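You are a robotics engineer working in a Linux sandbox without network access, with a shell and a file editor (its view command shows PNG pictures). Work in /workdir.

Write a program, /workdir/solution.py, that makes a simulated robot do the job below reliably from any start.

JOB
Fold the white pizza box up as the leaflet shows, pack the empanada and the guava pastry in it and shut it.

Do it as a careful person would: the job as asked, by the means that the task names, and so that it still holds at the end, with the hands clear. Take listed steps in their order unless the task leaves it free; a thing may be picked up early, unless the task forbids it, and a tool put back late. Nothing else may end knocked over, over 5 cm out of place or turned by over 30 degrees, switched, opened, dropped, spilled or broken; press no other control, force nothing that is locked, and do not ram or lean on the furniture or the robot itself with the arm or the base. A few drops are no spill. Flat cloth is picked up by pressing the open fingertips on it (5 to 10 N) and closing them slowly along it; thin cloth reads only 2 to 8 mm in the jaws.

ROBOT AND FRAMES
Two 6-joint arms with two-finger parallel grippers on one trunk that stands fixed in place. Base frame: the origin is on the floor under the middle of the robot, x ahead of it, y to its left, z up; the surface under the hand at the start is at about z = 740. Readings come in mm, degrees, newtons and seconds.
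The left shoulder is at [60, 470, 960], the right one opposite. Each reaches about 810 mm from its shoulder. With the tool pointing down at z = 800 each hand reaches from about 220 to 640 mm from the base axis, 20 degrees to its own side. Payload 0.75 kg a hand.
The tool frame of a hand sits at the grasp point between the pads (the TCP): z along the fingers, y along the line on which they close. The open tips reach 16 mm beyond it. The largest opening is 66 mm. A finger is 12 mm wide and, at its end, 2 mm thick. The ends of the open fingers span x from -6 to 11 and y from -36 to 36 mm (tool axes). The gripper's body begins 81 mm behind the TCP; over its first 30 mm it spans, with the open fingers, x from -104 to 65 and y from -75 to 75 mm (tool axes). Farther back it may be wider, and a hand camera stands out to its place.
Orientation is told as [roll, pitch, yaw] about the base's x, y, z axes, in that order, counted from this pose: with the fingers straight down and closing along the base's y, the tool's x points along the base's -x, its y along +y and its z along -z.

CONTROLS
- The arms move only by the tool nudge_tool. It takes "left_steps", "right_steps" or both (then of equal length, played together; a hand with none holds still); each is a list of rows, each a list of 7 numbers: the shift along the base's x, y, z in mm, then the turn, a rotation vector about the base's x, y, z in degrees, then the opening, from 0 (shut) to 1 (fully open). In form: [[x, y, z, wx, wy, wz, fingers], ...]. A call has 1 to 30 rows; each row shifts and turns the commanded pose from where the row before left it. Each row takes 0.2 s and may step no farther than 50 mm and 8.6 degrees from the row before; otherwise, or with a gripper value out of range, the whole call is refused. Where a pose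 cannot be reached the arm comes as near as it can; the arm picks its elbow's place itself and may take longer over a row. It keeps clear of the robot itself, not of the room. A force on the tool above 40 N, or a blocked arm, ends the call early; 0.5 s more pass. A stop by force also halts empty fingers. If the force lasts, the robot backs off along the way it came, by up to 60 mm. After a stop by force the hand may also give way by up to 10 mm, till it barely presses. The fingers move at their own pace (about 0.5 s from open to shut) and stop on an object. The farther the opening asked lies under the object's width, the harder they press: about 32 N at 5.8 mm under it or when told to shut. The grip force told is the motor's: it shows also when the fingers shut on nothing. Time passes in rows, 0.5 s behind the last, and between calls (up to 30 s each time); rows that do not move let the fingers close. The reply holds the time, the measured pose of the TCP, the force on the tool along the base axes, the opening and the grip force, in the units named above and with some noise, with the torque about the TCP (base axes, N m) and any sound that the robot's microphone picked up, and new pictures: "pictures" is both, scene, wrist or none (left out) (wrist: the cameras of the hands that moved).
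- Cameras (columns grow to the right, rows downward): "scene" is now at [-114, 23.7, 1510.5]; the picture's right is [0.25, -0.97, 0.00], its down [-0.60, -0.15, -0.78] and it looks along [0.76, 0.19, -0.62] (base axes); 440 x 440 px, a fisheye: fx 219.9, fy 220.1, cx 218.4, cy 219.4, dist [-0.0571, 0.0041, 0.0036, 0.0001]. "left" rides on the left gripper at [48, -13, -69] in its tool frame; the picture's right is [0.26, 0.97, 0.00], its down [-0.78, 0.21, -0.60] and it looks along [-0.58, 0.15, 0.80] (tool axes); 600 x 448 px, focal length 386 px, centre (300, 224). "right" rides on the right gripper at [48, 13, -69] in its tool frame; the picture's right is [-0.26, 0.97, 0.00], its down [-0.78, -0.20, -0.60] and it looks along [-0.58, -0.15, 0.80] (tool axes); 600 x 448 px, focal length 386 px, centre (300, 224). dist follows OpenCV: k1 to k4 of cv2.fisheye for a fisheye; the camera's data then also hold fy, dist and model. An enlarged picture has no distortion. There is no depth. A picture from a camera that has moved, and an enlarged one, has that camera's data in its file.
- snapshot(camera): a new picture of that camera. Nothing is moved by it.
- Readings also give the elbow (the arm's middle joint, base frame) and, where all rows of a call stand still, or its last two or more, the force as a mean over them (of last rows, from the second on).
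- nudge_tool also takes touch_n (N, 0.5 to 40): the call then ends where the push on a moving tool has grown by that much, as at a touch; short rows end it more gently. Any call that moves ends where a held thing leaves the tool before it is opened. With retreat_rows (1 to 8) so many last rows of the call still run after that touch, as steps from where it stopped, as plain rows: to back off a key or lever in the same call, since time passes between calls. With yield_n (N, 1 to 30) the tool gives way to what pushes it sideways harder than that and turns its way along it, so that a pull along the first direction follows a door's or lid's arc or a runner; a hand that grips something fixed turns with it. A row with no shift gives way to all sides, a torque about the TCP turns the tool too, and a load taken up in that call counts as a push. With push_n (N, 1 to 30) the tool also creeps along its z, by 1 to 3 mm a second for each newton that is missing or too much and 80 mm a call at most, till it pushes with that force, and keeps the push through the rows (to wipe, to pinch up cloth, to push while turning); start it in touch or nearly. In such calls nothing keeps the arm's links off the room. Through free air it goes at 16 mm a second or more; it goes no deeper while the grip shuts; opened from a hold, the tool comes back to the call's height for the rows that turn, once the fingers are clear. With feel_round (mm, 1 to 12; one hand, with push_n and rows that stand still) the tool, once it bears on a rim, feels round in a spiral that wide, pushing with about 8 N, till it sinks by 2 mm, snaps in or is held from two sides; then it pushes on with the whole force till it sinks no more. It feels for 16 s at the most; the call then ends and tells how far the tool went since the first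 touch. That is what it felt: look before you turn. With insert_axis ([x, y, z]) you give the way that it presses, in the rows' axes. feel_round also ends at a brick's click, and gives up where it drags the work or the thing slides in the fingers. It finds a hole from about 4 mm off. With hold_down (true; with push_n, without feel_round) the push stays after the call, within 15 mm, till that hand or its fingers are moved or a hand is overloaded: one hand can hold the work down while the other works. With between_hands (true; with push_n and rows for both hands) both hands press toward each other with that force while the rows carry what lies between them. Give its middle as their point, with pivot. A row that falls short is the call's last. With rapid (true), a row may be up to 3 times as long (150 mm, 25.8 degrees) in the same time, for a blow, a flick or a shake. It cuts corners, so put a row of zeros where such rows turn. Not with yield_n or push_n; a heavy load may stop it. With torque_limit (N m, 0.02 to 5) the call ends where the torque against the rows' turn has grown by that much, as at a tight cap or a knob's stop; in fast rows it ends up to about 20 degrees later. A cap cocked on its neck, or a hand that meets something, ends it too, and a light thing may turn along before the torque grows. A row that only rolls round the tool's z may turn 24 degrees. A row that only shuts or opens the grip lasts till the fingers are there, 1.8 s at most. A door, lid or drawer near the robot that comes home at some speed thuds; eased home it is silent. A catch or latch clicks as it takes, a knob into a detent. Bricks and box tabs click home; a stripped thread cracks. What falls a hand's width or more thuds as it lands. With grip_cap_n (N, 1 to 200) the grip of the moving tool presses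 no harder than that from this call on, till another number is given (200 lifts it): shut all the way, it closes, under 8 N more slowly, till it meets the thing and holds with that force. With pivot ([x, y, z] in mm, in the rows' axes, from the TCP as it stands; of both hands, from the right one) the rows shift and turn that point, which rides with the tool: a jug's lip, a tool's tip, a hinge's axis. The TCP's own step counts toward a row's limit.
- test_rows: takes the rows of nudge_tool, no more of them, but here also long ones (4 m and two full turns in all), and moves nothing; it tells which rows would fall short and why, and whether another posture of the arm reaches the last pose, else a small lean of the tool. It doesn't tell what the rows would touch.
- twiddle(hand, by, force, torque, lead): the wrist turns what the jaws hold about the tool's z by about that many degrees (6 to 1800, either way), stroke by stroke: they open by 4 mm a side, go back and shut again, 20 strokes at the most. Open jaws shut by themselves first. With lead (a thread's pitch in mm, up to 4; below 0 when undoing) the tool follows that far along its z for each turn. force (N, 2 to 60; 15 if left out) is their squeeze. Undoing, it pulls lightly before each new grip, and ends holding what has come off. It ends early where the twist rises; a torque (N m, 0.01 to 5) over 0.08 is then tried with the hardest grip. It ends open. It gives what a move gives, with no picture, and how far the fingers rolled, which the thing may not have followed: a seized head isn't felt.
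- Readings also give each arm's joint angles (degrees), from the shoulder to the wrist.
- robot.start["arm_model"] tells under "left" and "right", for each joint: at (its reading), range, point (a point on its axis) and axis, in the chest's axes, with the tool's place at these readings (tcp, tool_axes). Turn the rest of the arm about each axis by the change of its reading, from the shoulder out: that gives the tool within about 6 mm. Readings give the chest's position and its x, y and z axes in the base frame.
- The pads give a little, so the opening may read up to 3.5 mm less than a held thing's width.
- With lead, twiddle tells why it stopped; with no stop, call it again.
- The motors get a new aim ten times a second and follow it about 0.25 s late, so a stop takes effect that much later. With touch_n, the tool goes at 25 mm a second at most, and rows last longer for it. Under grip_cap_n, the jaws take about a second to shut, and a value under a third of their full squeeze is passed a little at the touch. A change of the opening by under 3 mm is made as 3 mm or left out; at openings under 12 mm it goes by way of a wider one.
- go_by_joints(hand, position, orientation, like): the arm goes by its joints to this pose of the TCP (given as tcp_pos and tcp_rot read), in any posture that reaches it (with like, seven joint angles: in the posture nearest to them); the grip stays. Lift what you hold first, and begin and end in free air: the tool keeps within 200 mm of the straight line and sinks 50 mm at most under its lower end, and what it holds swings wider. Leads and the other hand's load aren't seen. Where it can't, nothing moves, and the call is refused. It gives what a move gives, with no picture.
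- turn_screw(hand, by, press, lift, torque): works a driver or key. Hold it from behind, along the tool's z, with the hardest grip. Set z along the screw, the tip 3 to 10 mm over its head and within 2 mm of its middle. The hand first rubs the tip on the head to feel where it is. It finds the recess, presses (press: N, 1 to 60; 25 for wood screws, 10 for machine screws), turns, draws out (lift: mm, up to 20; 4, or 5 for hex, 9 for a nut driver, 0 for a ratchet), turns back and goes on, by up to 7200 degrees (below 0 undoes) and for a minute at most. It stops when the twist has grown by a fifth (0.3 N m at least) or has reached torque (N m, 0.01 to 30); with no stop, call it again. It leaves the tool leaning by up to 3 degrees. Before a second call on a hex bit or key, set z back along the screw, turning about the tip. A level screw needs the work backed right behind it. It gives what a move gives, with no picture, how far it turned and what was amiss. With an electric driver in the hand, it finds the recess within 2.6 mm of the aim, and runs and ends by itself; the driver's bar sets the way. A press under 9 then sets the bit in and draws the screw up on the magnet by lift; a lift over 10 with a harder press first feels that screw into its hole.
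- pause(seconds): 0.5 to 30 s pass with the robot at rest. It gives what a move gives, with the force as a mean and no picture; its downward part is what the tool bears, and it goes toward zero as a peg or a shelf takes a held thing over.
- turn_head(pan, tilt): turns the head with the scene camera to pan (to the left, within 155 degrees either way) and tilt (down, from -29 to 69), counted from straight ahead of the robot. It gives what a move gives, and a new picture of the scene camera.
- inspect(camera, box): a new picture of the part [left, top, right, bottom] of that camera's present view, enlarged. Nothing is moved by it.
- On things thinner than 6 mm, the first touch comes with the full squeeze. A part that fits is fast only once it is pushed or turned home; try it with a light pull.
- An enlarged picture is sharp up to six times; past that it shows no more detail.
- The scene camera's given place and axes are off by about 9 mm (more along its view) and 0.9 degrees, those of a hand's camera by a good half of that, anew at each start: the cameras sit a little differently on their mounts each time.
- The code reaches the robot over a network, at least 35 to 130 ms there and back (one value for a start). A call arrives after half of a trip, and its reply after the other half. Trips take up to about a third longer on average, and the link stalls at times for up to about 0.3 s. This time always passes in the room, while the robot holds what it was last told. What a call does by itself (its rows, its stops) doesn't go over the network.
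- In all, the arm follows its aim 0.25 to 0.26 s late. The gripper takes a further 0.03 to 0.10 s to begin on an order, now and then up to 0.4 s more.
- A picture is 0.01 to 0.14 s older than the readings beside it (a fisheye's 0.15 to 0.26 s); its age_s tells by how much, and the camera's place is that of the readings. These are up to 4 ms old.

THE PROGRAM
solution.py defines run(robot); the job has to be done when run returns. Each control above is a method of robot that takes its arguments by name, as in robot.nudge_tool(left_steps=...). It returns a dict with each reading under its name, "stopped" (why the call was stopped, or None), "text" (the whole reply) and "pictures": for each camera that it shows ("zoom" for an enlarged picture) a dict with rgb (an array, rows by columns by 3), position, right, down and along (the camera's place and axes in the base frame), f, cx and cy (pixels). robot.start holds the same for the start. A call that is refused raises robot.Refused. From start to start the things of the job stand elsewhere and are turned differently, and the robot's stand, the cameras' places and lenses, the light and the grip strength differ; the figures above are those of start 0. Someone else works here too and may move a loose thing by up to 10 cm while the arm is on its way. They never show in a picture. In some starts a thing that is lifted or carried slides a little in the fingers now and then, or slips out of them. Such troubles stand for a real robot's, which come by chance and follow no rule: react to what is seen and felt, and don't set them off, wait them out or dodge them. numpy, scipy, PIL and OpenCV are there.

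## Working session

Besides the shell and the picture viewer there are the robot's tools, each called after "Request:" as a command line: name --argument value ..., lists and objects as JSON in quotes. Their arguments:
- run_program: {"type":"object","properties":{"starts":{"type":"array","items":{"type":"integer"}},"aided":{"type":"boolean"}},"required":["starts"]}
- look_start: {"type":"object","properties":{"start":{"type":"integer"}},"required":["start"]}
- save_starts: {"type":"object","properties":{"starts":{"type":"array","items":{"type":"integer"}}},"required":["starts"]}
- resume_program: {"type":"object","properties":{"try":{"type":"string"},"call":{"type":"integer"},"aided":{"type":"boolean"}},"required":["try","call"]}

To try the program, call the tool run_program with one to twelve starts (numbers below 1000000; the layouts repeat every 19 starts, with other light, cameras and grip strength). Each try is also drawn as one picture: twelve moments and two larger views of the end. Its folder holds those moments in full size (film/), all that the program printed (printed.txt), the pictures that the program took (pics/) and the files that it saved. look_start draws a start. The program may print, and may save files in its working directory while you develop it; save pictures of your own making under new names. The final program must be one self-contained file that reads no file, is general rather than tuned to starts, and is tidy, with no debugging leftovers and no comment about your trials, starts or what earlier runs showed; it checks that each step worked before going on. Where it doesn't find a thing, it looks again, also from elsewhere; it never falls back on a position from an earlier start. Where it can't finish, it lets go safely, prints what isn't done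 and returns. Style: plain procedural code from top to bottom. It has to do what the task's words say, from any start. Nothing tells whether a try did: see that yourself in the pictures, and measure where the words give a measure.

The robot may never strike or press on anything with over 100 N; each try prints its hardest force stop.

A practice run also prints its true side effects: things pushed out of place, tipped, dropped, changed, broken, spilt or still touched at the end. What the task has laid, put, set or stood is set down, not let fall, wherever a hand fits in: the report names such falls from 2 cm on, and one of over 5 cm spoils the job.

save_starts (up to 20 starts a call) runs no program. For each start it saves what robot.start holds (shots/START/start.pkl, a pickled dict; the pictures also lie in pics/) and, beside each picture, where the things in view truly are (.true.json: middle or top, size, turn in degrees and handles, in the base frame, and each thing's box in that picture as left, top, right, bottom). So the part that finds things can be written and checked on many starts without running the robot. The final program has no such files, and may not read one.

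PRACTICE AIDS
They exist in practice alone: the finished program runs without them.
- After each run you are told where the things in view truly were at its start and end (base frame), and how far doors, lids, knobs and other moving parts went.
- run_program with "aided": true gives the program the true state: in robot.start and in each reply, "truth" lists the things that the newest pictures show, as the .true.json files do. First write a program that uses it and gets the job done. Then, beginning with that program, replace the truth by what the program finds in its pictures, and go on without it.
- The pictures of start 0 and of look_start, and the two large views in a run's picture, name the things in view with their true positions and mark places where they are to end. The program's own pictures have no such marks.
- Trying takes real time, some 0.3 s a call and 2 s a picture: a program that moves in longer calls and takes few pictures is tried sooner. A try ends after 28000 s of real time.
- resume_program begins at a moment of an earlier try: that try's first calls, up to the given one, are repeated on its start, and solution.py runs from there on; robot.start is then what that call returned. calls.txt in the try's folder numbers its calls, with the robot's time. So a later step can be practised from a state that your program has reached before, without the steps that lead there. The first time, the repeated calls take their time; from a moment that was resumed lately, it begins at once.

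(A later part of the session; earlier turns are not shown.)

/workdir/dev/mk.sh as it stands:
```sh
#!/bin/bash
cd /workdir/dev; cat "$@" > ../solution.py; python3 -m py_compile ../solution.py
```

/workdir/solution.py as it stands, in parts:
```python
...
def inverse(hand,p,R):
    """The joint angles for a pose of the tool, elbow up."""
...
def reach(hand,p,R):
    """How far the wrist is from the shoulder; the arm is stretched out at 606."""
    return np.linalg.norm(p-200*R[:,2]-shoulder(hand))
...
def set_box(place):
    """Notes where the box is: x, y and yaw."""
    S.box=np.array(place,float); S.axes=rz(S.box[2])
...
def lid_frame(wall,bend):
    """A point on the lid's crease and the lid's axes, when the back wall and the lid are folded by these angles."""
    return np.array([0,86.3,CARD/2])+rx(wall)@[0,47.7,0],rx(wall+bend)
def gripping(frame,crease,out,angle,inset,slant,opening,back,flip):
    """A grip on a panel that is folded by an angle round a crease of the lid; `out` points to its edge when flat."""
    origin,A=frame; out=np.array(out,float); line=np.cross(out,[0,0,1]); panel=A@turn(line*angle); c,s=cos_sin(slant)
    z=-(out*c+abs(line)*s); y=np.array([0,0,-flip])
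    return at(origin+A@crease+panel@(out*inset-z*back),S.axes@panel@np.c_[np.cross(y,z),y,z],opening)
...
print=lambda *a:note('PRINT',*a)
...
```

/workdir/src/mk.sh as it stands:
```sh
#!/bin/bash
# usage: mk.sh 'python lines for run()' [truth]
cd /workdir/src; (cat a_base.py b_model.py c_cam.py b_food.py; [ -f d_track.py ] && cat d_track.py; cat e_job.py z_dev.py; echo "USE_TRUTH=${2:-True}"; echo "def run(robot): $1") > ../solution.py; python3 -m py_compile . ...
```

```bash
cd /workdir/src; sed -n 1,420p e_job.py
```

```text
'## Holding and sliding the box'
def press(hand,u,v,force,R,over=70):
    """The way down to pressing on the card with the shut fingertips."""
    return [raised(hand,over)]+[at((u,v,z),R) for z in(over,22,7)]+[at((u,v,CARD),R,push=(0,0,-force*f)) for f in(.4,.8,1)]
def pin(hand,u,v,force,R):
    """Holds the box down with a hand, unless it does so there already, and looks where that has left the box."""
    goal=S.arm[hand].goal
    if not goal.push.any() or np.linalg.norm(tip(hand)[:2]-[u,v])>9 or np.linalg.norm(turn_vector(R@goal.R.T))>9:
        hurry(**{hand:press(hand,u,v,force,R)}); look()
    elif abs(goal.push[2]+force)>1: go(least=2,**{hand:goal._replace(push=np.array([0,0,-force]))})
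def braced(hand,force):
    """The holding hand's goal, leaning against a sideways force."""
    goal=S.arm[hand].goal; return goal._replace(push=goal.push*[0,0,1]+S.axes@force)
def holding_card(hand): return S.reply[hand+'_grip_width']>.9
def step_back(*hands,height=75):
    """Takes hands up and out of the view."""
    hurry(**{hand:aside(hand,height) for hand in hands})
    for hand in hands:
        if np.linalg.norm(lag(hand))>10: jump(hand,*S.arm[hand].goal[:2])
def foothold(hand,way):
    """Where and how a hand can best press on the card to drag it along a way; None if it can't."""
    flat,rolled=S.fold['front']<15,S.fold['front']>80; yaw=way[-1][2]
    if hand=='left':
        R=upright(15,90,0) if flat or rolled else tilted(3,-26)
        rows=range(10,260,15) if flat else [42] if not rolled else range(175,260,15) if S.fold['back']+S.fold['lid']<3 else []
    else:
        R=upright(25,90+yaw,yaw-90*rolled); rows=(-160,-145,-130) if flat else (-14,-29) if rolled else []
    def cost(point):
        tips=[placed(place,[*point,0]) for place in way]
        spans=np.array([reach(hand,p-16*R[:,2],R) for p in tips]); x=np.array(tips)[:,0]
        return 10*np.maximum(0,[spans-570,(320 if flat else 270)-spans,275-x,x-450]).max()+np.hypot(point[0],point[1]-rows[-1 if hand=='right' and flat else 0]-120*(hand=='left' and flat))
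    points=[(u,v) for u in(range(-60,61,15) if flat else(-15,0,15)) for v in rows]
    best=min(points,key=cost,default=None)
    if best and reach(hand,on_box(*best,0)-16*R[:,2],R)<598: return best,R
def stages(target): return np.linspace(S.box,target,2+int(abs(target[2]-S.box[2])/12))
def drag(target,*hands):
    """Hands that press on the card draw it to a place; they lean into its friction and make up for their lag."""
    way=stages(target); feet={hand:tip(hand) for hand in hands}; goals={hand:[] for hand in hands}
    for before,place in zip(way,way[1:]):
        set_box(place)
        for hand,foot in feet.items():
            goal=S.arm[hand].goal; shift=placed(place,foot)-placed(before,foot)
            push=goal.push-.45*goal.push[2]*shift/max(np.linalg.norm(shift),4)
            goals[hand]+=[goal._replace(p=placed(p,foot)-goal.R@goal.point,push=push) for p in(before,place)]
    go(step=12,**goals)
    ends={hand:way[-1] for hand,way in goals.items()}
    leads={hand:S.axes@(feet[hand]-tip(hand))-13*end.push/end.push[2] for hand,end in ends.items()}
    go(least=2,**{hand:end._replace(p=end.p+leads[hand]*[1,1,0]) for hand,end in ends.items()})
    go(**{hand:end._replace(push=end.push*[0,0,1]) for hand,end in ends.items()})
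def clear_place(x):
    """A place for the blank, this far from the robot, that is in easy reach and clear of the baking sheet."""
    food=survey_food()
    if len(food)<2: return np.array([x,175,0])
    a,b=(place[:2] for place in food.values())
    sheet=around([*(a+b)/2,bearing(*(a-b))],(-110,110),(-75,75))[[0,1,3,2],:2].astype(np.float32)
    def cost(place):
        overlap=max(cv2.pointPolygonTest(sheet,point[:2].tolist(),True) for point in placed(place,RIM[RIM[:,1]<-120]))
        return 5*max(0,overlap+10)+place[1]-2*place[2]
    return np.array(min(([x,y,yaw] for y in range(145,201,5) for yaw in(0,-5,-10)),key=cost))
def slide(target,slack=1):
    """Drags the box to a place under the fingertips; it takes both hands to turn it."""
    for attempt in range(6):
        feet={hand:foot for hand in SIDE if (foot:=foothold(hand,stages(target)))}
        way=np.array(target if len(feet)==2 else [*target[:2],S.box[2]]); miss=way-S.box
        if max(np.hypot(*miss[:2])/8,abs(miss[2])/3)<slack+attempt/6: return
        if not feet: break
        idle=[hand for hand in SIDE if hand not in feet and S.arm[hand].goal.push.any()]
        if idle: step_back(*idle)
        hurry(**{hand:press(hand,*point,7,R) for hand,(point,R) in feet.items()})
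        drag(way,*feet)
        step_back(*feet); look()
    raise Hitch('the box does not slide to its place')
def get_ready():
    """Finds the blank, draws it to where both hands reach it, and calibrates on it."""
    for hand,s in SIDE.items(): jump(hand,[300,-430*s,1000],upright(0,0,30*s))
    find_blank(); S.found_x=max(S.found_x,S.box[0]); slide(clear_place(333),4)
    return calibrate()
'## Side walls and ears'
def blade(heading,roll,along):
    """For the edge that faces a heading: a function that places the outer finger of the open hand, and that heading."""
    outward=rz(heading)[:,0]
    def place(r,z,out=0,up=0,lean=12,grip=1):
        R=aim(lean,heading+180,roll)
        return at(rz(heading)@[r,along,z],R,grip,np.sign(R[:,1]@S.axes@outward),outward*out+[0,0,up])
    return place,outward
def curve(place,crease):
    """A function that places the finger on an arc round a crease, pushing toward it and along the arc."""
    def arc(angle,r,inward=0,onward=0,**how):
        c,s=cos_sin(angle); return place(crease+r*c,.5+r*s,-inward*c-onward*s,onward*c,**how)
    return arc
def scoop(hand,holder,place,outward,edge,length,force,lean,top=29):
    """Bends a flat panel up by pushing on its cut edge, and then gets the fingertip under it."""
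    force+=2*S.attempt; give=.4*force
    hurry(**{hand:[raised(hand,75),place(edge+9,75,lean=6),place(edge+9,20,lean=6)]})
    go(step=10,**{hand:[place(edge+9,4,lean=6),place(edge+9,.5,0,-3,lean=6)]})
    go(least=3,**{hand:[place(edge,.5,-5,-2,lean=6),place(edge-give,.5,-force,-2,lean=4)],holder:braced(holder,outward*give)})
    arc=curve(place,edge-give-length)
    go(step=length/19,**{hand:[arc(a,length-2*min(1,a/12),force,min(1,a/14)*170/length,lean=2) for a in np.array([.1,.28,.48,.76,1])*top]})
    go(step=10,**{hand:[place(edge+7,tip(hand)[2]*.8,lean=6),place(edge+9,7,lean=lean),place(edge+8,.5,0,-3,lean=lean)]})
    go(least=3,**{hand:place(edge-2,.5,-5,-2,lean=lean)})
    return curve(place,tip(hand)@outward-length+1)
def fold_wall(side):
    """Raises a side wall and presses it far over for a while, so that it springs back to about upright."""
    name='wall',side
    slide(clear_place(333 if side==FAR else np.clip(S.found_x,405,426)))
    pin('right',5,-48,20,tilted(5-5*side,42))
    place,outward=blade(90-90*side,-90,8 if side==FAR else -12)
    if S.fold[name]<20:
        arc=scoop('left','right',place,outward,129,47.5,14,20)
        go(left=[arc(a,r,7,2,lean=20) for a,r in((10,46),(20,44.5),(32,43),(45,42))],step=4.5)
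    else:
        arc=curve(place,81.5); angle=np.clip(S.fold[name]-30,2,50)
        hurry(left=[place(135,75,lean=20),arc(angle,58,lean=20),arc(angle,42,lean=20)])
    over=[arc(a,36,0,push,lean=20,grip=.5) for a,push in((100,3),(120,4),(135,6),(145,7))]
    go(left=[arc(60,38,2,lean=20),arc(80,36,lean=20)]+over,right=braced('right',NONE),step=9,rest=2)
    wait(8)
    go(left=[arc(130,36,lean=20,grip=.5),arc(100,38,lean=20,grip=.5),arc(60,42,grip=.5),place(112,70,grip=.5)])
    step_back('left','right'); look({name:84})
    return S.fold[name]>76
def ear_arc(side,end,R,grip=0):
    """A function that places the fingers beside an ear (`end`: -1 front, 1 back) that is folded in by an angle."""
    def arc(angle,z=45,r=35):
        c,s=cos_sin(angle); return at((side*(83.5-r*s),end*(83.5+r*c),z),R,grip,depth=25)
    return arc
def fold_front_ear(side):
    """The left fingers back the wall while the right ones sweep its front ear in."""
    name='front ear',side
    if side==FAR: slide(clear_place(340))
    pin('left',65 if side==FAR else -68,40,12,tilted(3,-16))
    arc=ear_arc(side,-1,tilted(15 if side==FAR else 0,22))
    hurry(right=[raised('right',70),arc(-55,95,46),arc(-55,45,46)])
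    go(right=[arc(a) for a in(-25,0,20,50,75,95,112)],step=14,rest=2)
    wait(5)
    go(right=[arc(90),arc(65),arc(40),arc(40,95)])
    step_back('left','right'); look({name:78})
    return S.fold[name]>60
def fold_back_ear(side):
    """The left hand takes a back ear from above and turns it in."""
    name='back ear',side
    pin('right',0,-128,15,tilted(0,25))
    def grip(angle,opening,z=47): return ear_arc(side,1,aim(0,0,side*(angle-90)),opening)(angle,z,30)
    start=S.fold[name]
    hurry(left=[grip(start,.7,100),grip(start,.7)])
    go(left=grip(start,0),rest=2)
    go(left=[grip(a,0) for a in np.linspace(start,108,6)[1:]],swing=8,rest=4)
    go(left=[grip(85,0),grip(62,0)],swing=8)
    go(left=grip(62,.6),rest=1)
    step_back('left'); look({name:58})
    return S.fold[name]>40
'## The front wall, which rolls over the ears'
def ray(angle):
    c,s=cos_sin(angle); return np.array([-c,s])
def on_front(wall,along,out=1.5):
    """(v, z) of a point on the outside of the front wall when that is raised by an angle."""
    return [-86.3,CARD/2]+along*ray(wall)+out*ray(wall-90)
def on_inner(wall,curl,along,out=1.5):
    """The same for the inner wall, which is curled over by a further angle."""
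    return on_front(wall,48.2,0)+6.5*ray(wall+curl/2)+along*ray(wall+curl)+out*ray(wall+curl-90)
def prong(point,lean,push=(0,0),gap=66,finger=-1):
    """The right hand's goal with its outer (-1) or inner (1) fingertip at a point (v, z)."""
    return at((0,*point),aim(lean,90),gap/66,finger,(0,*push))
def hold_behind():
    """The left hand holds the floor down while the right one works on the front wall."""
    pin('left',0,42,16,tilted(3,-26))
def crease_ridge():
    """Takes the inner wall so deep that the pads keep its own crease straight, and twists it up round the ridge's."""
    step_back('right'); hold_behind()
    def grip(wall,total,opening=0,back=2.5,push=0):
        return at((0,*on_front(wall,48.2,0)+back*ray(total)),aim(90-total,90),opening,push=(0,0,-push))
    wall=S.fold['front']; total=min(90,wall+S.fold['ridge']+S.fold['inner'])
    if total<45:
        scoop('right','left',*blade(-90,0,0),186,99.7,8,45,25)
        go(right=[prong(on_front(*x),45) for x in((8,88),(18,75),(26,62),(30,51))],left=braced('left',NONE),step=8)
        wall,total=30,45
        go(right=[prong(on_front(wall,51),45,gap=gap) for gap in(44,22,8)],least=2)
    else:
        hurry(right=grip(wall,total,.6,70)); go(right=grip(wall,total,.6),step=12)
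    go(right=grip(wall,total),rest=3)
    if not holding_card('right'): raise Hitch('the inner wall is not in the jaws')
    most=max(angle for angle in range(80,113) if angle==80 or reach('right',*grip(2,angle)[:2])<588)
    go(right=[grip(wall*(1-f)+2*f,total*(1-f)+most*f,push=5*f) for f in np.linspace(.2,1,5)],rest=2)
    wait(5)
    go(right=[grip(18,75),grip(36,82)])
    go(right=grip(36,82,.5),rest=1)
    go(right=[prong((-150,28),20),prong((-150,10),45),prong(on_front(8,43,2.5),45)],step=15,swing=8)
    go(right=[prong(on_front(wall,43,2.5),45,-4*ray(wall-90)) for wall in(20,32,45,60,75,85)],step=10,rest=4)
    go(right=[prong(on_front(60,43),45),prong((-135,28),45),prong((-180,73),45)],step=20)
    step_back('right'); look({'front':41,'ridge':52,'inner':3})
    return S.fold['front']>25 and S.fold['ridge']+S.fold['inner']>35
def roll_front():
    """Rolls the inner wall down over the ears and clamps it to the front wall until its tabs click into the floor."""
    slide([333,90,0]); hold_behind()
    def poke(wall,curl,force,out=1.5): return prong(on_inner(wall,curl,25,out),30,-force*ray(wall+curl-90),50,1)
    def clasp(wall,curl,clear,force):
        point=on_inner(wall,curl,np.interp(curl,[110,150],[25,32])); across=point-on_front(wall,18,1.5+clear)
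        return prong(point,max(2,bearing(*across)),(2,-force),np.hypot(*across),1)
    def clamp(v,z,lean,opening,force=0): return at((0,v,z),aim(lean,90),opening,push=(0,0,-force))
    wall=S.fold['front']; curl=np.clip(S.fold['ridge']+S.fold['inner'],40,100)
    hurry(right=[prong((-150,z),30,gap=50,finger=1) for z in(130,95)]+[poke(wall,curl,0,14)])
    way=[poke(wall,curl,0),poke(58,max(curl,60),2),poke(70,max(curl,63),2),poke(78,max(curl,67),3)]
    way+=[poke(78,c,force) for c,force in((80,6),(92,8),(104,10)) if c>curl]
    way+=[clasp(*x) for x in((80,116,8,11),(83,128,3,10),(86,140,0,8),(88,153,0,6),(89,167,0,5))]
    creep('right',way)
    def seat():
        go(right=[clamp(-80,16,0,.42),clamp(-80,12,-6,.42)],least=2,rest=2,loose=True)
        if 'click' in go(right=clamp(-83,12,-6,0),rest=4,grip_cap_n=200,loose=True)['text']: return True
        return S.reply['right_grip_width']<12 and any('click' in go(right=clamp(-85,12,-4,0,force),least=2,rest=6,grip_cap_n=squeeze,loose=True)['text'] for squeeze,force in((14,4),(11,6),(9,8),(7,8)))
    any(seat() for attempt in range(4))
    go(right=clamp(-83,16,0,.5),rest=2,grip_cap_n=200,loose=True)
    step_back('right'); look({'front':90,'ridge':80,'inner':100,('wall',NEAR):90,('wall',FAR):90,('front ear',NEAR):90,('front ear',FAR):90})
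    return S.fold['front']>80
'## Back wall, lid, wings and flap'
LID_PLACE=[336,112,1]
def hold_floor():
    """The right hand holds the box's floor down while the left one works on the lid."""
    if S.arm['left'].goal.push.any(): step_back('left')
    slide(LID_PLACE,1 if S.fold['back']+S.fold['lid']<3 else 2)
    pin('right',0,-14,16,aim(24,90,-90))
def crease_back_ear(side):
    """Presses a back ear well over, so that it stays square to its wall and the back wall can close on it."""
    name='back ear',side
    hold_floor()
    arc=ear_arc(side,1,tilted(3 if side==FAR else -5,-22)); start=min(25,S.fold[name]-32)
    hurry(left=[raised('left',70),arc(start,95,42),arc(start,45,42)])
    go(left=[arc(a) for a in(50,75,95,110,122)],step=14,rest=2)
    wait(7)
    go(left=[arc(95),arc(65),arc(45),arc(45,95)])
    step_back('left'); look({name:92})
    return S.fold[name]>84
def lid_frame(wall,bend):
    """A point on the lid's crease and the lid's axes, when the back wall and the lid are folded by these angles."""
    return np.array([0,86.3,CARD/2])+rx(wall)@[0,47.7,0],rx(wall+bend)
def gripping(frame,crease,out,angle,inset,slant,opening,back,flip):
    """A grip on a panel that is folded by an angle round a crease of the lid; `out` points to its edge when flat."""
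    origin,A=frame; out=np.array(out,float); line=np.cross(out,[0,0,1]); panel=A@turn(line*angle); c,s=cos_sin(slant)
    z=-(out*c+abs(line)*s); y=np.array([0,0,-flip])
    return at(origin+A@crease+panel@(out*inset-z*back),S.axes@panel@np.c_[np.cross(y,z),y,z],opening)
def flap_grip(wall,bend,angle=0,opening=0,back=0): return gripping(lid_frame(wall,bend),[0,162,0],[0,1,0],angle,14,0,opening,back,1)
def raise_back():
    """Loosens the lid from the table, takes it by its flap and raises the back wall with it."""
    hold_floor()
    place,outward=blade(90,0,0)
    if S.fold['back']+S.fold['lid']<8:
        hurry(left=[raised('left',70),place(343,70,lean=6),place(343,20,lean=6)])
        go(left=[place(343,4,lean=6),place(343,.5,0,-5,lean=6)],step=10)
        S.arm['left'].heading*=0
        go(left=place(329.5,tip('left')[2]-1.5,-6-S.attempt,0,lean=6),least=3)
        arc=curve(place,tip('left')@outward-200.5)
        go(left=[arc(a,r,force+S.attempt,lean=lean) for a,r,force,lean in((1,200,6,6),(4,200,6,6),(10,199.5,6,8),(18,199,6,12),(27,198,5,16),(36,197,4,20),(44,197,3,26))],step=14,rest=5)
        go(left=[arc(30,200,lean=28),arc(16,204,lean=35),place(350,25,lean=45)],step=20)
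        look({'lid':12})
        if S.fold['back']+S.fold['lid']<2.5: raise Hitch('the lid stays flat')
        go(left=[place(345,4,lean=50),place(312,4,lean=52),place(308,30,lean=56),flap_grip(4,30,0,1)],step=14,swing=8)
        wall,bend=4,34
    else:
        wall,bend=S.fold['back'],S.fold['lid']
        hurry(left=[flap_grip(wall,bend,0,1,70),flap_grip(wall,bend,0,1)])
    go(left=flap_grip(wall,bend),rest=2)
    go(left=[flap_grip(*x) for x in((10,45),(20,60),(50,48),(75,34),(90,27)) if x[0]>wall],swing=8)
    wait(5)
    go(left=[flap_grip(72,26),flap_grip(54,25)])
    go(left=flap_grip(54,25,0,1),rest=2)
    go(left=flap_grip(54,25,0,1,60))
    step_back('left',height=290); look({'back':40,'lid':24})
    return S.fold['back']>25
def fold_wing(side):
    """Takes a wing of the lid by its end and twists it far over, so that it springs back to square."""
    name='wing',side
    hold_floor()
    frame=lid_frame(S.fold['back'],S.fold['lid']); start=S.fold[name]
    def grip(angle,opening,back=0): return gripping(frame,[77.5*side,128,0],[side,0,0],angle,24,62 if side==FAR else 64,opening,back,side)
    opening=1 if start<45 else .5
    hurry(left=[raised('left',290),grip(start,opening,90)])
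    go(left=grip(start,opening))
    go(left=grip(start,0),rest=2)
    go(left=[grip(a,0) for a in np.linspace(start,160+2*S.attempt,8)[1:]],swing=8,rest=2)
    wait(7)
    go(left=[grip(a,0) for a in(138,116,94)],swing=8)
    go(left=grip(94,.25),rest=1)
    go(left=grip(94,.25,90))
    step_back('left',height=290); look({name:88})
    return S.fold[name]>83
def fold_flap():
    """Takes the flap and bends it over while the lid is laid back, which leaves the box open for packing."""
    hold_floor()
    wall,bend,start=S.fold['back'],S.fold['lid'],S.fold['flap']
    def grip(share,angle,opening,back=0): return flap_grip(wall*share,8+(bend-8)*share,angle,opening,back)
    hurry(left=[raised('left',290),grip(1,start,1,60)])
    go(left=grip(1,start,1))
    go(left=grip(1,start,0),rest=2)
    go(left=[grip(share,max(start,125*(1-share)),0) for share in(.8,.6,.4,.2,0)],swing=8,rest=2)
    wait(5)
    wall,bend=40,24
    go(left=[grip(share,angle,0) for share,angle in((.15,100),(.3,80),(.42,72))],swing=8)
    go(left=grip(.42,72,.3),rest=1)
    go(left=grip(.42,72,.3,70))
    step_back('left',height=200); step_back('right'); look({'back':10,'lid':21,'flap':69})
    return S.fold['flap']>50
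'## Packing'
def survey_food(wanted=tuple(FOOD)):
    """Looks with the head camera for the food: on the right of the table, and then all over it."""
    food={}
    for x,y in(((250,660),(-430,-20)),((220,560),(-120,300)),((200,720),(-520,520))):
        for name,(place,_) in find_food(true_camera(head_picture(around(NONE,x,y)))).items(): food.setdefault(name,place)
        if all(name in food for name in wanted): break
    return food
def in_box(name,place):
    """The points of a piece that lies at a place, on the box's axes."""
    return (placed(place,FOOD[name])-on_box(0,0,0))@S.axes
def is_packed(name,place): return (abs(in_box(name,place)[:,:2]-[0,2])<69).all()
def food_grip(name,place):
    """The tool's axes for taking a piece across its width, and the way that its length points, to the left."""
    heading=(place[2]+30)%180-30; straight=np.sign(np.cos(np.radians(place[2]-heading)))
    usual=6*straight if name=='empanada' else 0
    def axes(cant): return rz(heading)@rx(-cant)@upright(17,0,0)
    cant=min(usual+np.array([0,4,-4,8,-8,12,-12]),key=lambda c:abs(c-usual)+max(0,reach('right',placed(place,[0,0,25]),axes(c))-585))
    return axes(cant),heading
def pack(name):
    """Takes a piece gently by its sides, carries it low to the box and sets it down on its side of the floor."""
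    step_back('right'); look()
    food=survey_food((name,))
    if name not in food: raise Hitch(f'the {name} is not to be seen')
    place=food[name]
    if is_packed(name,place):
        S.packed[name]=place; return True
    for attempt in range(3):
        R,heading=food_grip(name,place)
        above=free(placed(place,[0,0,15])-R@[-25,0,125],R)
        reply=hurry(right=above,rest=1,pictures='wrist')
        seen=find_food(true_camera(hand_picture('right',reply)))
        if name not in seen: raise Hitch(f'the {name} is not where it was')
        moved=np.linalg.norm(seen[name][0][:2]-place[:2]); place=seen[name][0]; note(name,food[name],seen[name])
        if moved<20: break
    R,heading=food_grip(name,place); low=33*abs(R[2,1])+(3.5 if name=='empanada' else 8)
    def over(place,R,z,opening): return Goal(placed(place,[0,0,z+low])-R@[3.4,0,16],R,opening,NONE,np.array([3.4,0,16]))
    go(right=over(place,R,45,1))
    go(right=over(place,R,4,1),step=10)
    go(right=over(place,R,4,0),rest=7,grip_cap_n=4)
    if not 40<S.reply['right_grip_width']<62: raise Hitch(f'the {name} is not in the jaws')
    spin=S.box[2]+90-heading; turned=rz(spin)@R
    if name=='empanada': u=33*np.sign(np.cos(np.radians(place[2]-heading)))
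    else:
        other=in_box('empanada',S.packed['empanada'])[:,0]; side=-np.sign(other.mean())
        u=side*np.clip((side*other).max()+38,24,34)
    def at_box(v,z,opening=0): return over(on_box(u,v,0).tolist()[:2]+[0],turned,z,opening)
    go(right=[over(place,R,12,0),over(place,R,38,0)],step=10)
    go(right=[at_box(-170,38),at_box(-160,62),at_box(2,62)],step=20,pictures='wrist')
    go(right=[at_box(2,12),at_box(2,CARD+.5)],step=8,rest=1)
    opening=min(1,(S.reply['right_grip_width']+9)/66)
    go(right=at_box(2,CARD+.5,opening),rest=2,grip_cap_n=200)
    go(right=at_box(2,60,opening),step=12)
    step_back('right'); look()
    seen=find_food(true_camera(head_picture(around(S.box,(-100,130),(-110,110)))),CARD); note(seen)
    S.packed[name]=seen[name][0] if name in seen else [*on_box(u,2,0)[:2],place[2]+spin]
    return True
'## Shutting'
def shut_lid():
    """The left hand pushes the back wall up and the lid down; the right one holds the box, then tucks the flap in."""
    def horn(v,z,force=0,brace=0,gap=16): return at((0,v,z),aim(42,90),gap/66,1,(0,brace,-force))
    def outside(wall,bend,along,clear=0):
        origin,A=lid_frame(wall,bend); return origin+A@[0,along,-2.5-clear],A[:,2]
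    def shove(wall,bend,along,lean,gap=0,clear=0,force=0):
        point,normal=outside(wall,bend,along,clear); return at(point,aim(lean,-90),gap/66,-1,normal*force)
    def clasp(bend,force=4,behind=4,wall=90):
        low=[0,86.3,CARD/2]+rx(wall)@[0,30,-2]
        along=min(np.arange(30,70,.25),key=lambda r:abs(np.linalg.norm(outside(wall,bend,r)[0]-low)-66))
        point,normal=outside(wall,bend,along); across=point-low
        return at(point,aim(bearing(-across[1],across[2]),-90),1,-1,normal*force-[0,behind,0])
    def tuck(bend,flap,along=20,clear=0):
        origin,A=lid_frame(90,bend); return at(origin+A@([0,162,0]+rx(flap)@[0,along,-2.5-clear]),aim(45,90))
    wall,bend=S.fold['back'],S.fold['lid']
    behind=[at((0,330,190),aim(55,-90)),shove(wall,bend,200,60,0,45),shove(wall,bend,140,60,0,35)]
    hurry(right=[raised('right',80),horn(-105,80),horn(-97,58)],left=[raised('left',190)]+behind)
    go(right=[horn(-75,58),horn(-75,46,10)],step=8,rest=2); look()
    pushes=[(wall+12,bend+3,128,60,0,1),(45,26,110,60,10,1.5),(62,30,85,62,35,2),(75,33,62,64,60,3)]
    go(left=[shove(w,max(b,bend),along,lean,gap,0,force) for w,b,along,lean,gap,force in pushes if w>wall+8],right=horn(-75,46,10,2),step=20)
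    go(left=[clasp(max(34,bend),wall=82)]+[clasp(b) for b in(38,50,58) if b>bend],right=horn(-75,46,10,6),step=8)
    go(left=clasp(59,0,0),right=horn(-75,46,5),least=2)
    go(right=horn(-75,48,gap=30),least=3)
    go(right=[horn(-77,60,gap=30),horn(-110,72,gap=30),at((0,-150,90),aim(45,90))],step=14)
    look({'back':88,'lid':50})
    bend=S.fold['lid']+S.fold['back']-90; flap=S.fold['flap']
    go(right=tuck(bend,flap,clear=22),step=20)
    go(right=[tuck(bend,flap+5),tuck(bend+4,88),tuck(64,97),tuck(73,100),tuck(78,100,17),tuck(82,98,13)],left=[clasp(bend,2,1),clasp(bend+4,3,4),clasp(64,4,6),clasp(73,5,6),clasp(78,6,6),clasp(83,6,5)],step=8,rest=1)
    look({'back':90,'lid':83,'flap':95})
    go(right=[tuck(82,98,12,15),at((0,-125,100),aim(45,90))],left=clasp(84,6,1),step=14)
    go(left=clasp(90,12,1),step=5,rest=3)
    wait(5)
    go(left=raised('left',45),step=4)
    step_back('left','right',height=130); wait(3); look({'lid':91,'flap':88})
    return S.fold['back']>80 and S.fold['lid']+S.fold['back']>172
'## The job'
STEPS=[('get the blank ready',get_ready),('fold the far side wall',fold_wall,FAR),('fold the near side wall',fold_wall,NEAR),
 ('fold the near front ear',fold_front_ear,NEAR),('fold the far front ear',fold_front_ear,FAR),('fold the near back ear',fold_back_ear,NEAR),('fold the far back ear',fold_back_ear,FAR),
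 ('raise the front wall',crease_ridge),('roll the front wall in',roll_front),('crease the far back ear',crease_back_ear,FAR),('crease the near back ear',crease_back_ear,NEAR),
 ('raise the back wall',raise_back),('fold the far wing',fold_wing,FAR),('fold the near wing',fold_wing,NEAR),('fold the flap',fold_flap),
 ('pack the empanada',pack,'empanada'),('pack the guava pastry',pack,'pastry'),('shut the lid',shut_lid)]
def let_go():
    """Opens what grips, draws both hands back along their fingers and takes them out of the way."""
    for hand,arm in S.arm.items():
        for attempt in range(3):
            try:
                stay(hand); opening=min(1,(S.reply[hand+'_grip_width']+12)/66)
                go(grip_cap_n=200,rest=2,**{hand:arm.goal._replace(grip=opening)})
                go(step=15,**{hand:arm.goal._replace(p=arm.goal.p-50*arm.goal.R[:,2]+[0,0,10])})
                step_back(hand,height=250 if hand=='left' else 120)
                jump(hand,*arm.goal[:2])
                break
            except Hitch as hitch: print('while letting go:',hitch)
def work(step,*arguments):
    """Tries a step until it has worked, three times at the most."""
    for S.attempt in range(3):
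        try:
            if S.attempt and step is not get_ready: look()
            if step(*arguments): return True
        except Hitch as hitch:
            print('hitch:',hitch); let_go()
    return False
def run(robot):
    begin(robot)
```

```bash
cd /workdir/src; cat b_food.py dry.py ed.py; cat /tmp/wing.py; cat /tmp/scan.py; cat ../dev/l.sh; ls ../runs | tail -30
```

```text
'## Finding the food'
def food_points(name):
    """Points whose hull is the piece: x is its length, and the empanada's round side faces y."""
    if name=='pastry':
        return np.array([(i*x,j*y,z) for i in(-1,1) for j in(-1,1) for x,y in((45,23),(42,26)) for z in(1,21.5)])
    c,s=cos_sin(np.arange(0,181,10))
    return np.vstack([np.c_[r*c,y+(r if r<55 else 56)*s,0*c+z] for r,y,z in((55,-28,1),(55,-28,5),(42,-25,13),(26,-21,19.5))])
FOOD={name:food_points(name) for name in('pastry','empanada')}
AROUND=np.array(cos_sin(np.arange(0,360,7.5)))
def on_level(camera,pixel,height):
    """The point at a height over the table that a pixel shows."""
    ray=camera['along']+((pixel[0]-camera['cx'])*camera['right']+(pixel[1]-camera['cy'])*camera['down'])/camera['f']
    return camera['position']+ray*(TABLE+height-camera['position'][2])/ray[2]
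def warmth(camera):
    """How much more orange than most of the picture each pixel is."""
    red,green,blue=np.log(cv2.GaussianBlur(camera['rgb'].astype(np.float32),(0,0),1)+12).transpose(2,0,1)
    warm=2*red-green-blue; lit=red>np.percentile(red,90)-.9
    return np.where(lit,warm-np.median(warm[lit]),0)
def orange_patches(camera):
    """The pixels of each orange patch that is big enough for a piece of food."""
    warm=warmth(camera); seen=[]
    for level in(.8,.6,.45,.3):
        count,labels=cv2.connectedComponents(cv2.morphologyEx((warm>level).astype(np.uint8),cv2.MORPH_OPEN,np.ones((5,5))))
        for label in range(1,count):
            pixels=np.argwhere(labels==label)[:,::-1]; middle=on_level(camera,pixels.mean(0),15)
            area=len(pixels)*((middle-camera['position'])@camera['along']/camera['f'])**2
            if 1800<area<9000: seen.append((pixels,middle))
    return seen
def fit_food(camera,name,pixels,middle,floor):
    """The place (x, y, yaw) at which the piece's outline covers the patch best, and the mean misfit in mm."""
    extent=(cv2.convexHull(pixels.astype(np.int32))[:,0]@AROUND).max(0)+.5
    scale=(middle-camera['position'])@camera['along']/camera['f']
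    def misfits(place): return ((project(camera,placed(place,FOOD[name]+[0,0,floor]))@AROUND).max(0)-extent)*scale
    first=min(([*middle[:2],yaw] for yaw in range(0,360,15)),key=lambda place:misfits(place).std())
    fit=least_squares(misfits,first,loss='soft_l1',max_nfev=20)
    return fit.x,abs(fit.fun).mean()
def find_food(camera,floor=4):
    """The pieces that a picture shows, each with its place."""
    best={}
    for pixels,middle in orange_patches(camera):
        if not(190<middle[0]<720 and abs(middle[1])<480): continue
        fits={name:fit_food(camera,name,pixels,middle,floor) for name in FOOD}
        name=min(fits,key=lambda k:fits[k][1])
        if fits[name][1]<best.get(name,(0,3.))[1]: best[name]=fits[name]
    return best
"""usage: dry.py first last [v] [start]; dry run of the steps with a fake robot: reach, joints, clearances"""
import sys,numpy as np,importlib.util,os,json,cv2
from scipy.spatial import cKDTree
os.chdir('/tmp')
spec=importlib.util.spec_from_file_location('sol','/workdir/solution.py'); M=importlib.util.module_from_spec(spec); spec.loader.exec_module(M)
S=M.S; STAND=float(os.environ.get('STAND',515)); V='v' in sys.argv
def box(x,y,z,s=9):
    g=[np.linspace(a,b,max(2,int((b-a)/s)+1)) for a,b in(x,y,z)]
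    P=np.stack(np.meshgrid(*g),-1).reshape(-1,3)
    return P[((P==P.min(0))|(P==P.max(0))).any(1)]
BODY={h:np.vstack([box((-32,30),(-60,60),(-106,-81)),box((-24,24),(-75,75),(-104,-81)),box((-104,-58),(-21,21),(-125,-88)),box((-60,-30),(-12,12),(-135,-110)),box((36,65),(13*s-12,13*s+12),(-100,-62)),box((-30,30),(-30,30),(-215,-111),14)]) for h,s in M.SIDE.items()}
def fingers(g,z0=16):
    Z=np.arange(z0,-81,-6.); F=[]
    x0,x1,t=(np.interp(-Z,[-16,-5,6,20,40,60,80],v) for v in([-1.5,-5,-9,-14,-20,-25,-28],[8.3,10,13,15,18,20,20],[2,6.5,11,17,26,35,42]))
    return np.array([(x,k*(33*g+y),z) for k in(-1,1) for i,z in enumerate(Z) for x in np.linspace(x0[i],x1[i],4) for y in(0,t[i])])
def cloud(h,p,R,g):
    q=M.inverse(h,p,R); P=M.chain(h,q)[0]; ring=np.vstack([np.eye(3),-np.eye(3)])*28
    return np.vstack([np.vstack([BODY[h],fingers(g)])@R.T+p,(np.linspace(P[2],P[3],12)[:,None]+ring).reshape(-1,3)]),q
FLAT={}
for k,(_,_,_,poly) in M.PANELS.items():
    p=np.array(poly,np.float32); Q=np.stack(np.meshgrid(*[np.linspace(a,b,int((b-a)/4)+2) for a,b in zip(p.min(0),p.max(0))]),-1).reshape(-1,2)
    Q=Q[[cv2.pointPolygonTest(p,(float(x),float(y)),False)>=0 for x,y in Q]]; FLAT[k]=np.c_[Q,np.full(len(Q),1.45)]
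def card():
    C={k:FLAT[k]@A.T+t for k in FLAT for A,t in[M.panel_pose(k,S.fold)]}; C={k:v[v[:,2]>8] for k,v in C.items()}
    return np.vstack(list(C.values())+[[[0,0,-999]]]),sum([[k]*len(v) for k,v in C.items()],[])+['floor']
T=[0]
def check(way):
    n=len(next(iter(way.values()))); rep={h:dict(reach=0,near=999,plate=999,stand=999,low=999,q=[M.inverse(h,*S.arm[h].goal[:2])],card=(999,'')) for h in way}; gap=999
    CP,names=card(); tree=cKDTree(CP)
    for i in range(n):
        C={}
        for h,a in S.arm.items():
            p,R,g=(way[h][i] if h in way else a.goal)[:3]; C[h],q=cloud(h,p,R,g)
            if h in way:
                r=rep[h]; P=C[h]; d=M.reach(h,p,R); r['reach']=max(r['reach'],d); r['near']=min(r['near'],d); r['q'].append(q)
                r['plate']=min(r['plate'],np.hypot(np.maximum(P[:,0]-184,0),np.maximum(P[:,2]-833,0)).min())
                k=(P[:,2]<1005)&(P[:,1]>-110); r['stand']=min(r['stand'],(STAND+.48*(P[k,2]-740)-P[k,0]).min() if k.any() else 999)
                B=P[:len(BODY[h])]; r['low']=min(r['low'],B[:,2].min()-740)
                d,j=tree.query((np.vstack([BODY[h],fingers(g,-35)])@R.T+p-M.on_box(0,0,0))@S.axes,distance_upper_bound=30)
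                if d.min()<r['card'][0]: r['card']=(d.min(),M.SHORT.get(names[j[d.argmin()]],'-')[0])
        gap=min(gap,cKDTree(C['left']).query(C['right'],distance_upper_bound=99)[0].min())
    out=f'{T[0]:5.1f} {S.tag:15s} n{n:<3d} gap{min(gap,99):3.0f}{"!" if gap<12 else " "}'
    for h,r in rep.items():
        if 'QMAX' in os.environ: q=np.array(r['q']); print('MAX',S.tag,h[0],r['reach'],-r['near'],q[:,1].max(),abs(q[:,3]).max(),q[:,4].max(),abs(q[:,5]).max(),-r['stand'],-r['plate'])
        q=np.array(r['q']); bad=abs(np.diff(q,axis=0)).max()>28 or abs(q[:,5]).max()>170 or abs(q[:,3]).max()>170 or q[:,4].max()>125 or q[:,4].min()<10
        out+=f" | {h[0]} r{r['near']:.0f}{'!' if r['near']<125 else ''}-{r['reach']:.0f}{'!' if r['reach']>592 else ''} pl{r['plate']:.0f}{'!' if r['plate']<6 else ''} st{r['stand']:.0f}{'!' if r['stand']<6 else ''} lo{r['low']:.0f} {r['card'][1]}{r['card'][0]:.0f}{'!' if r['card'][0]<5 else ''} q{np.round(q[-1]).astype(int)}{f'! dq{abs(np.diff(q,axis=0)).max():.0f} q5min{q[:,4].min():.0f}' if bad else ''}".replace('  ',' ')
    if '!' in out or V: print(out)
M.DRY=True; M.save=lambda *a:None; M.note=lambda *a:print(*a[:3],'t=%.0f'%T[0]) if a[0] in('==','HITCH','FAILED') and (V or a[0]!='==') else None
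_cp=M.clear_place
def clear_place(x):
    t=_cp(x)
    if t[1]>150: print('   place',t)
    return t
M.clear_place=clear_place
_steps=M.in_steps
def in_steps(*a): w=_steps(*a); check(w); return w
M.in_steps=in_steps
_rows=M.rows_for
def rows_for(h,goals):
    a=S.arm[h]; top=0; R=M.JOINT_RANGE.copy(); M.JOINT_RANGE[:]=[[-999],[999]]; out=[]
    for g in goals: out+=_rows(h,[g]); top=max(top,M.inverse(h,*a.command)[1])
    M.JOINT_RANGE[:]=R
    if top>66 and M.in_steps is in_steps: print(f'      {S.tag} {h} q2 command {top:.1f}')
    return out
M.rows_for=rows_for
def call(name,**kw):
    S.n+=1
    if name=='nudge_tool': T[0]+=.6+.2*len(kw.get('left_steps') or kw['right_steps'])
    if name=='pause': T[0]+=kw['seconds']
    for h,a in S.arm.items(): a.q=M.inverse(h,*a.goal[:2])-a.offset
    S.reply=dict(stopped=None,text='click',right_grip_width=52,left_grip_width=2); return S.reply
M.call=call
def setup(start):
    Tr={t['name']:t for c in('scene','right','left') for t in json.load(open(f'/workdir/shots/{start}/pics/000_{c}.true.json'))['things']}
    pl=lambda n:np.array([*Tr[n]['centre'][:2],Tr[n]['yaw']])
    food={'empanada':pl('empanada'),'pastry':pl('guava pastry')}
    M.survey_food=lambda *a:food; M.find_food=lambda c,floor=4:{k:(v,0) for k,v in food.items()} if floor==4 else {}
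    M.true_camera=M.hand_picture=M.head_picture=lambda *a:None
    M.find_blank=lambda:None if hasattr(S,'box') else M.set_box(pl('white pizza box'))
    def cal():
        M.step_back('left','right')
        for lean,toward,roll,distance,v in((5,90,75,330,70),(12,150,35,270,60),(15,20,110,280,90)):
            M.hurry(**{hand:M.view_pose(hand,M.on_box(0,50-s*v,0),M.upright(lean,toward*s,roll*s),distance) for hand,s in M.SIDE.items()})
        M.step_back('left','right'); return True
    M.calibrate=cal
import pickle
first,last=int(sys.argv[1]),int(sys.argv[2]); starts=[int(x) for x in sys.argv[3:] if x.isdigit()] or [9]
for start in starts:
    vars(S).clear(); T[0]=0; setup(start); robot=type('R',(),{'start':pickle.load(open(f'/workdir/shots/{start}/start.pkl','rb'))})
    M.in_steps=_steps; V0=V; V=False
    if first: M.dev_run(robot,0,first-1)
    if 'BOX' in os.environ: M.LID_PLACE=eval(os.environ['BOX']); M.set_box(M.LID_PLACE)
    M.in_steps=in_steps; V=V0; M.restore=lambda *a:None
    M.dev_run(robot,first,last); print('start',start,'time %.0f'%T[0])
def sub(f,a,b,n=1):
    s=open(f).read(); assert a in s,(f,a); open(f,'w').write(s.replace(a,b) if n==0 else s.replace(a,b,n))
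import sys,numpy as np,importlib.util,itertools
spec=importlib.util.spec_from_file_location('sol','/workdir/solution.py'); M=importlib.util.module_from_spec(spec); spec.loader.exec_module(M)
def scan(side,slant,place,along=128):
    out=[]
    for dx,dy,dyaw,(wall,bend) in itertools.product((-8,8),(-8,8),(-3,3),((33,15),(40,24),(44,30))):
        M.set_box(np.add(place,[dx,dy,dyaw])); fr=M.lid_frame(wall,bend)
        g=lambda a,o,b=0:M.gripping(fr,[77.5*side,along,0],[side,0,0],a,24,slant,o,b,side)
        G=[g(0,1,70),g(0,1,35)]+[g(a,0) for a in np.linspace(0,160,17)]+[g(94,0,70)]
        q=np.array([M.inverse('left',x.p,x.R) for x in G]); r=[M.reach('left',x.p,x.R) for x in G]
        out.append([-q[:,4].min(),q[:,4].max(),abs(q[:,5]).max(),abs(q[:,3]).max(),-min(r),max(r),q[:,2].max(),max((x.p-200*x.R[:,2])[0]-.48*((x.p-200*x.R[:,2])[2]-740) for x in G)])
    return np.abs(np.max(out,0)).round().astype(int)
print('q5min q5max q6 q4 rmin rmax q3 wrist-stand')
for place in([328,80,3],[336,84,3],[340,84,0]):
  for side,slants in((-1,(55,64,72,80)),(1,(62,72,80))):
    for s in slants: print(place,side,s,scan(side,s,place))
import subprocess,re,os
for b in ([341,85,-7],[330,84,3],[330,84,0],[330,84,6],[325,76,3]):
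    o=subprocess.run('python3 dry.py 11 17 v 9',shell=True,capture_output=True,text=True,env=dict(os.environ,BOX=str(b),STAND='520',QMAX='1')).stdout
    m=re.findall(r'^MAX (\S+) (\S) (.*)$',o,re.M); import numpy as np
    r={}
    for tag,h,v in m:
        v=np.array(v.split(),float)
        for k,(name,x,lim) in enumerate(zip(['reach','-near','q2','|q4|','q5','|q6|','-stand','-plate'],v,[585,-135,64,160,118,158,-20,-15])):
            if x>lim: r[name+h]=max(r.get(name+h,(-999,'')),(int(x),tag))
    print(b,r)
#!/bin/bash
# l.sh run [first stage] [last stage]
r=$(ls -d /workdir/runs/${1}* | tail -1); echo $r; a=${2:-0}; b=$((${3:-98}+1))
awk -v a=$a -v b=$b '/^== [0-9]/{on=($2>=a&&$2<b)} /^== END/{on=1} on' $r/log.txt | sed -z 's/\n     >/ >/g' | sed 's/ cpu .*[0-9]:[0-9][0-9]//; s/(the readings are from.*//; s/,741,/,/; s/,742,/,/; s/,0)/)/g' | awk '!(/let_go:/ && !/>/)' | cut -c1-${W:-170}; tail -5 $r/printed.txt
061_start9
062_start9
063_start9
064_start9
065_start9
066_start9
067_start14
067_start4
067_start7
067_start9
068_start14
068_start4
068_start7
068_start9
069_start11
069_start14
069_start4
069_start7
069_start9
070_start14
070_start4
070_start7
070_start9
072_start7
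073_start7
074_start7
075_start7
076_start7
077_start7
078_start7
```

```bash
cd /workdir; dev/l.sh 078 | tail -50; cat runs/078*/printed.txt | head; ls runs/078*/ | head -50
```

```text
/workdir/runs/078_start7
== 11 raise the back wall call 189 t 403.10
190 raise_back:5 l -2,343,22 e -2,-0,2 F 2,0,4 w66/0
191 raise_back:6 l -1,343,0 e -1,0,-0 F -2,-0,4 w66/0
192 raise_back:8 l -1,334,1 e -1,5,1 F -7,11,6 w66/0
193 raise_back:10 l -0,273,139 e -0,-2,2 F 1,-1,-7 w66/0
194 raise_back:11 l -0,349,26 e -0,-1,1 F -6,-3,4 w66/0
HITCH raise the back wall raise_back:11 the lid stays flat
RETRY raise the back wall
205 pin:4 r -0,-16,3 e -0,-2,-0 F -3,-9,24 w0/21
207 raise_back:5 l -1,343,20 e -1,-0,0 F 2,0,3 w66/0
208 raise_back:6 l -0,343,-0 e -0,0,-1 F -0,1,7 w66/0
209 raise_back:8 l 1,334,-0 e 1,5,2 F -11,14,11 w66/0
210 raise_back:10 l -1,273,139 e -1,-2,2 F 0,-0,-7 w66/0 > BW=18 LID=25 FLAP=3
211 raise_back:11 l -2,351,26 e -2,1,1 F -7,-4,4 w66/0 > BW=1 LID=6
213 raise_back:14 l -3,281,102 e -3,1,-1 F 6,3,-7 w66/0 > BW=9 LID=14
214 raise_back:19 l -3,274,112 e -3,1,-1 F 6,5,-4 w2/27 > BW=14 LID=21
215 raise_back:20 l -2,7,202 e -2,1,-4 F -11,14,-4 w2/27 > LBE=89 BW=80 LID=38 FLAP=-1 > box=(341,85,-7)
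217 raise_back:22 l -1,146,212 e -1,-2,-1 F 9,-6,-2 w2/27 > LBE=87 BW=54 LID=25
218 raise_back:23 l -1,147,214 e -1,-1,1 F 7,-4,0 w66/0 > BW=47 > BW=37
== 12 fold the far wing call 221 t 464.70
222 fold_wing:7 l 142,227,210 e -1,-0,-0 F -16,0,-2 w66/0
223 fold_wing:8 l 101,188,140 e -1,-0,-2 F 16,-1,-3 w66/0
224 fold_wing:9 l 100,187,139 e -1,-1,-2 F -1,-0,0 w2/27 > LID=23
225 fold_wing:10 l 59,186,148 e 4,5,3 F 13,-1,0 w4/27 > BW=48 LID=5 FLAP=-20 RW=147
227 fold_wing:12 l 75,167,153 e -1,0,0 F -11,3,-0 w2/27 > BW=37 LID=24 FLAP=-5 RW=93
228 fold_wing:13 l 75,167,153 e -1,0,0 F -10,3,-1 w17/0 > LID=18 RW=88
229 fold_wing:14 l 75,171,243 e 2,1,0 F 0,-1,-5 w17/0
== 13 fold the near wing call 231 t 489.60
   text: left hand out of reach, approached as far as the arm can: row 12 (row 12: joint 6 at its end (1 is at the shoulder); short by 9.0 mm and 7.0 degrees)
232 fold_wing:7 l -123,263,216 e 0,0,0 F 6,-0,4 w66/0
HITCH fold the near wing fold_wing:7 a pose was out of reach
238 let_go:7 r -10,-62,8 e -10,-24,-50 F 5,13,-7 w12/0 > BW=33 LID=15 box=(330,60,-7)
RETRY fold the near wing
243 pin:4 r -1,-17,3 e -1,-3,-0 F -2,-5,23 w0/21
   text: left hand out of reach, approached as far as the arm can: row 4 (row 4: joint 6 at its end (1 is at the shoulder); short by 28.0 mm and 8.0 degrees)
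HITCH fold the near wing fold_wing:7 a pose was out of reach
251 let_go:7 r -11,-57,14 e -10,-20,-44 F 5,12,-7 w12/0 > box=(322,40,-8)
FAILED fold the near wing
calls.txt
film
film.png
log.txt
pics
printed.txt
solution.py
st_189.pkl
st_221.pkl
st_231.pkl
zoom_195.pkl
zoom_204.pkl
zoom_206.pkl
zoom_212.pkl
zoom_221.pkl
zoom_231.pkl
zoom_242.pkl
zoom_244.pkl
```

```bash
cd /workdir/src; ./mk.sh 'dev_run(robot,None,17)'; cat > /tmp/w2.py <<'E'
import sys,numpy as np,importlib.util,itertools
spec=importlib.util.spec_from_file_location('sol','/workdir/solution.py'); M=importlib.util.module_from_spec(spec); spec.loader.exec_module(M)
for place,st in(([330,80,0],(37,18)),([330,80,0],(45,30))):
  M.set_box(place); fr=M.lid_frame(*st)
  for slant in(45,64,78):
    g=lambda a,o,b=0:M.gripping(fr,[-77.5,128,0],[-1,0,0],a,24,slant,o,b,-1)
    print(place,st,slant)
    for x in [g(0,1,45)]+[g(a,0) for a in (0,20,40,80,120,160)]: print('   ',M.inverse('left',x.p,x.R).round().astype(int),int(M.reach('left',x.p,x.R)),end='')
    print()
E
python3 /tmp/w2.py
```

```text
[330, 80, 0] (37, 18) 45
    [102 -33 170 -75  54  -9] 110    [  83  -17  170 -104   42   11] 113    [ 81 -18 158 -70  42  -9] 174    [ 75 -14 146 -46  46 -23] 232    [ 57  -3 126 -13  62 -34] 328    [ 40  10 112   9  78 -31] 387    [ 23  20 109  27  88 -20] 399
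[330, 80, 0] (37, 18) 64
    [  49  -50  166    1   21 -124] 131    [  49  -30  166   16    1 -138] 130    [ 56 -28 159 -25  17 -74] 169    [ 56 -23 150 -14  28 -67] 212    [ 46 -12 135   4  47 -55] 285    [ 34  -1 125  19  62 -40] 331    [ 21   7 123  33  70 -24] 341
[330, 80, 0] (37, 18) 78
    [ 23 -39 158  41  41 179] 172    [ 31 -26 160  56  27 167] 164    [  36  -25  156   40   27 -153] 185    [  39  -23  151   30   30 -122] 209    [ 36 -15 141  27  41 -82] 256    [ 28  -7 135  32  51 -54] 287    [ 19  -1 133  40  57 -29] 294
[330, 80, 0] (45, 30) 45
    [ 96 -19 148 -57  59 -43] 222    [ 86 -12 150 -67  49 -37] 215    [ 85  -4 137 -51  59 -37] 276    [ 80   3 124 -38  69 -36] 334    [ 66  16 103 -18  87 -28] 422    [ 51  24  91   1  98 -12] 464    [35 25 94 20 98  6] 454
[330, 80, 0] (45, 30) 64
    [ 74 -28 143 -29  47 -86] 246    [ 69 -19 146 -34  35 -82] 235    [ 71 -13 137 -30  46 -66] 275    [ 69  -6 128 -24  55 -55] 316    [ 60   4 113 -10  70 -35] 381    [ 49  11 105   4  78 -14] 413    [ 37  12 107  19  79   7] 405
[330, 80, 0] (45, 30) 78
    [  57  -25  137   -3   49 -120] 275    [  57  -18  140   -3   38 -120] 260    [ 59 -14 136  -6  44 -96] 283    [ 59 -10 130  -6  49 -77] 306    [ 54  -3 121   0  58 -45] 348    [ 47   2 116   8  63 -18] 369    [ 38   2 118  17  64   9] 363
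```

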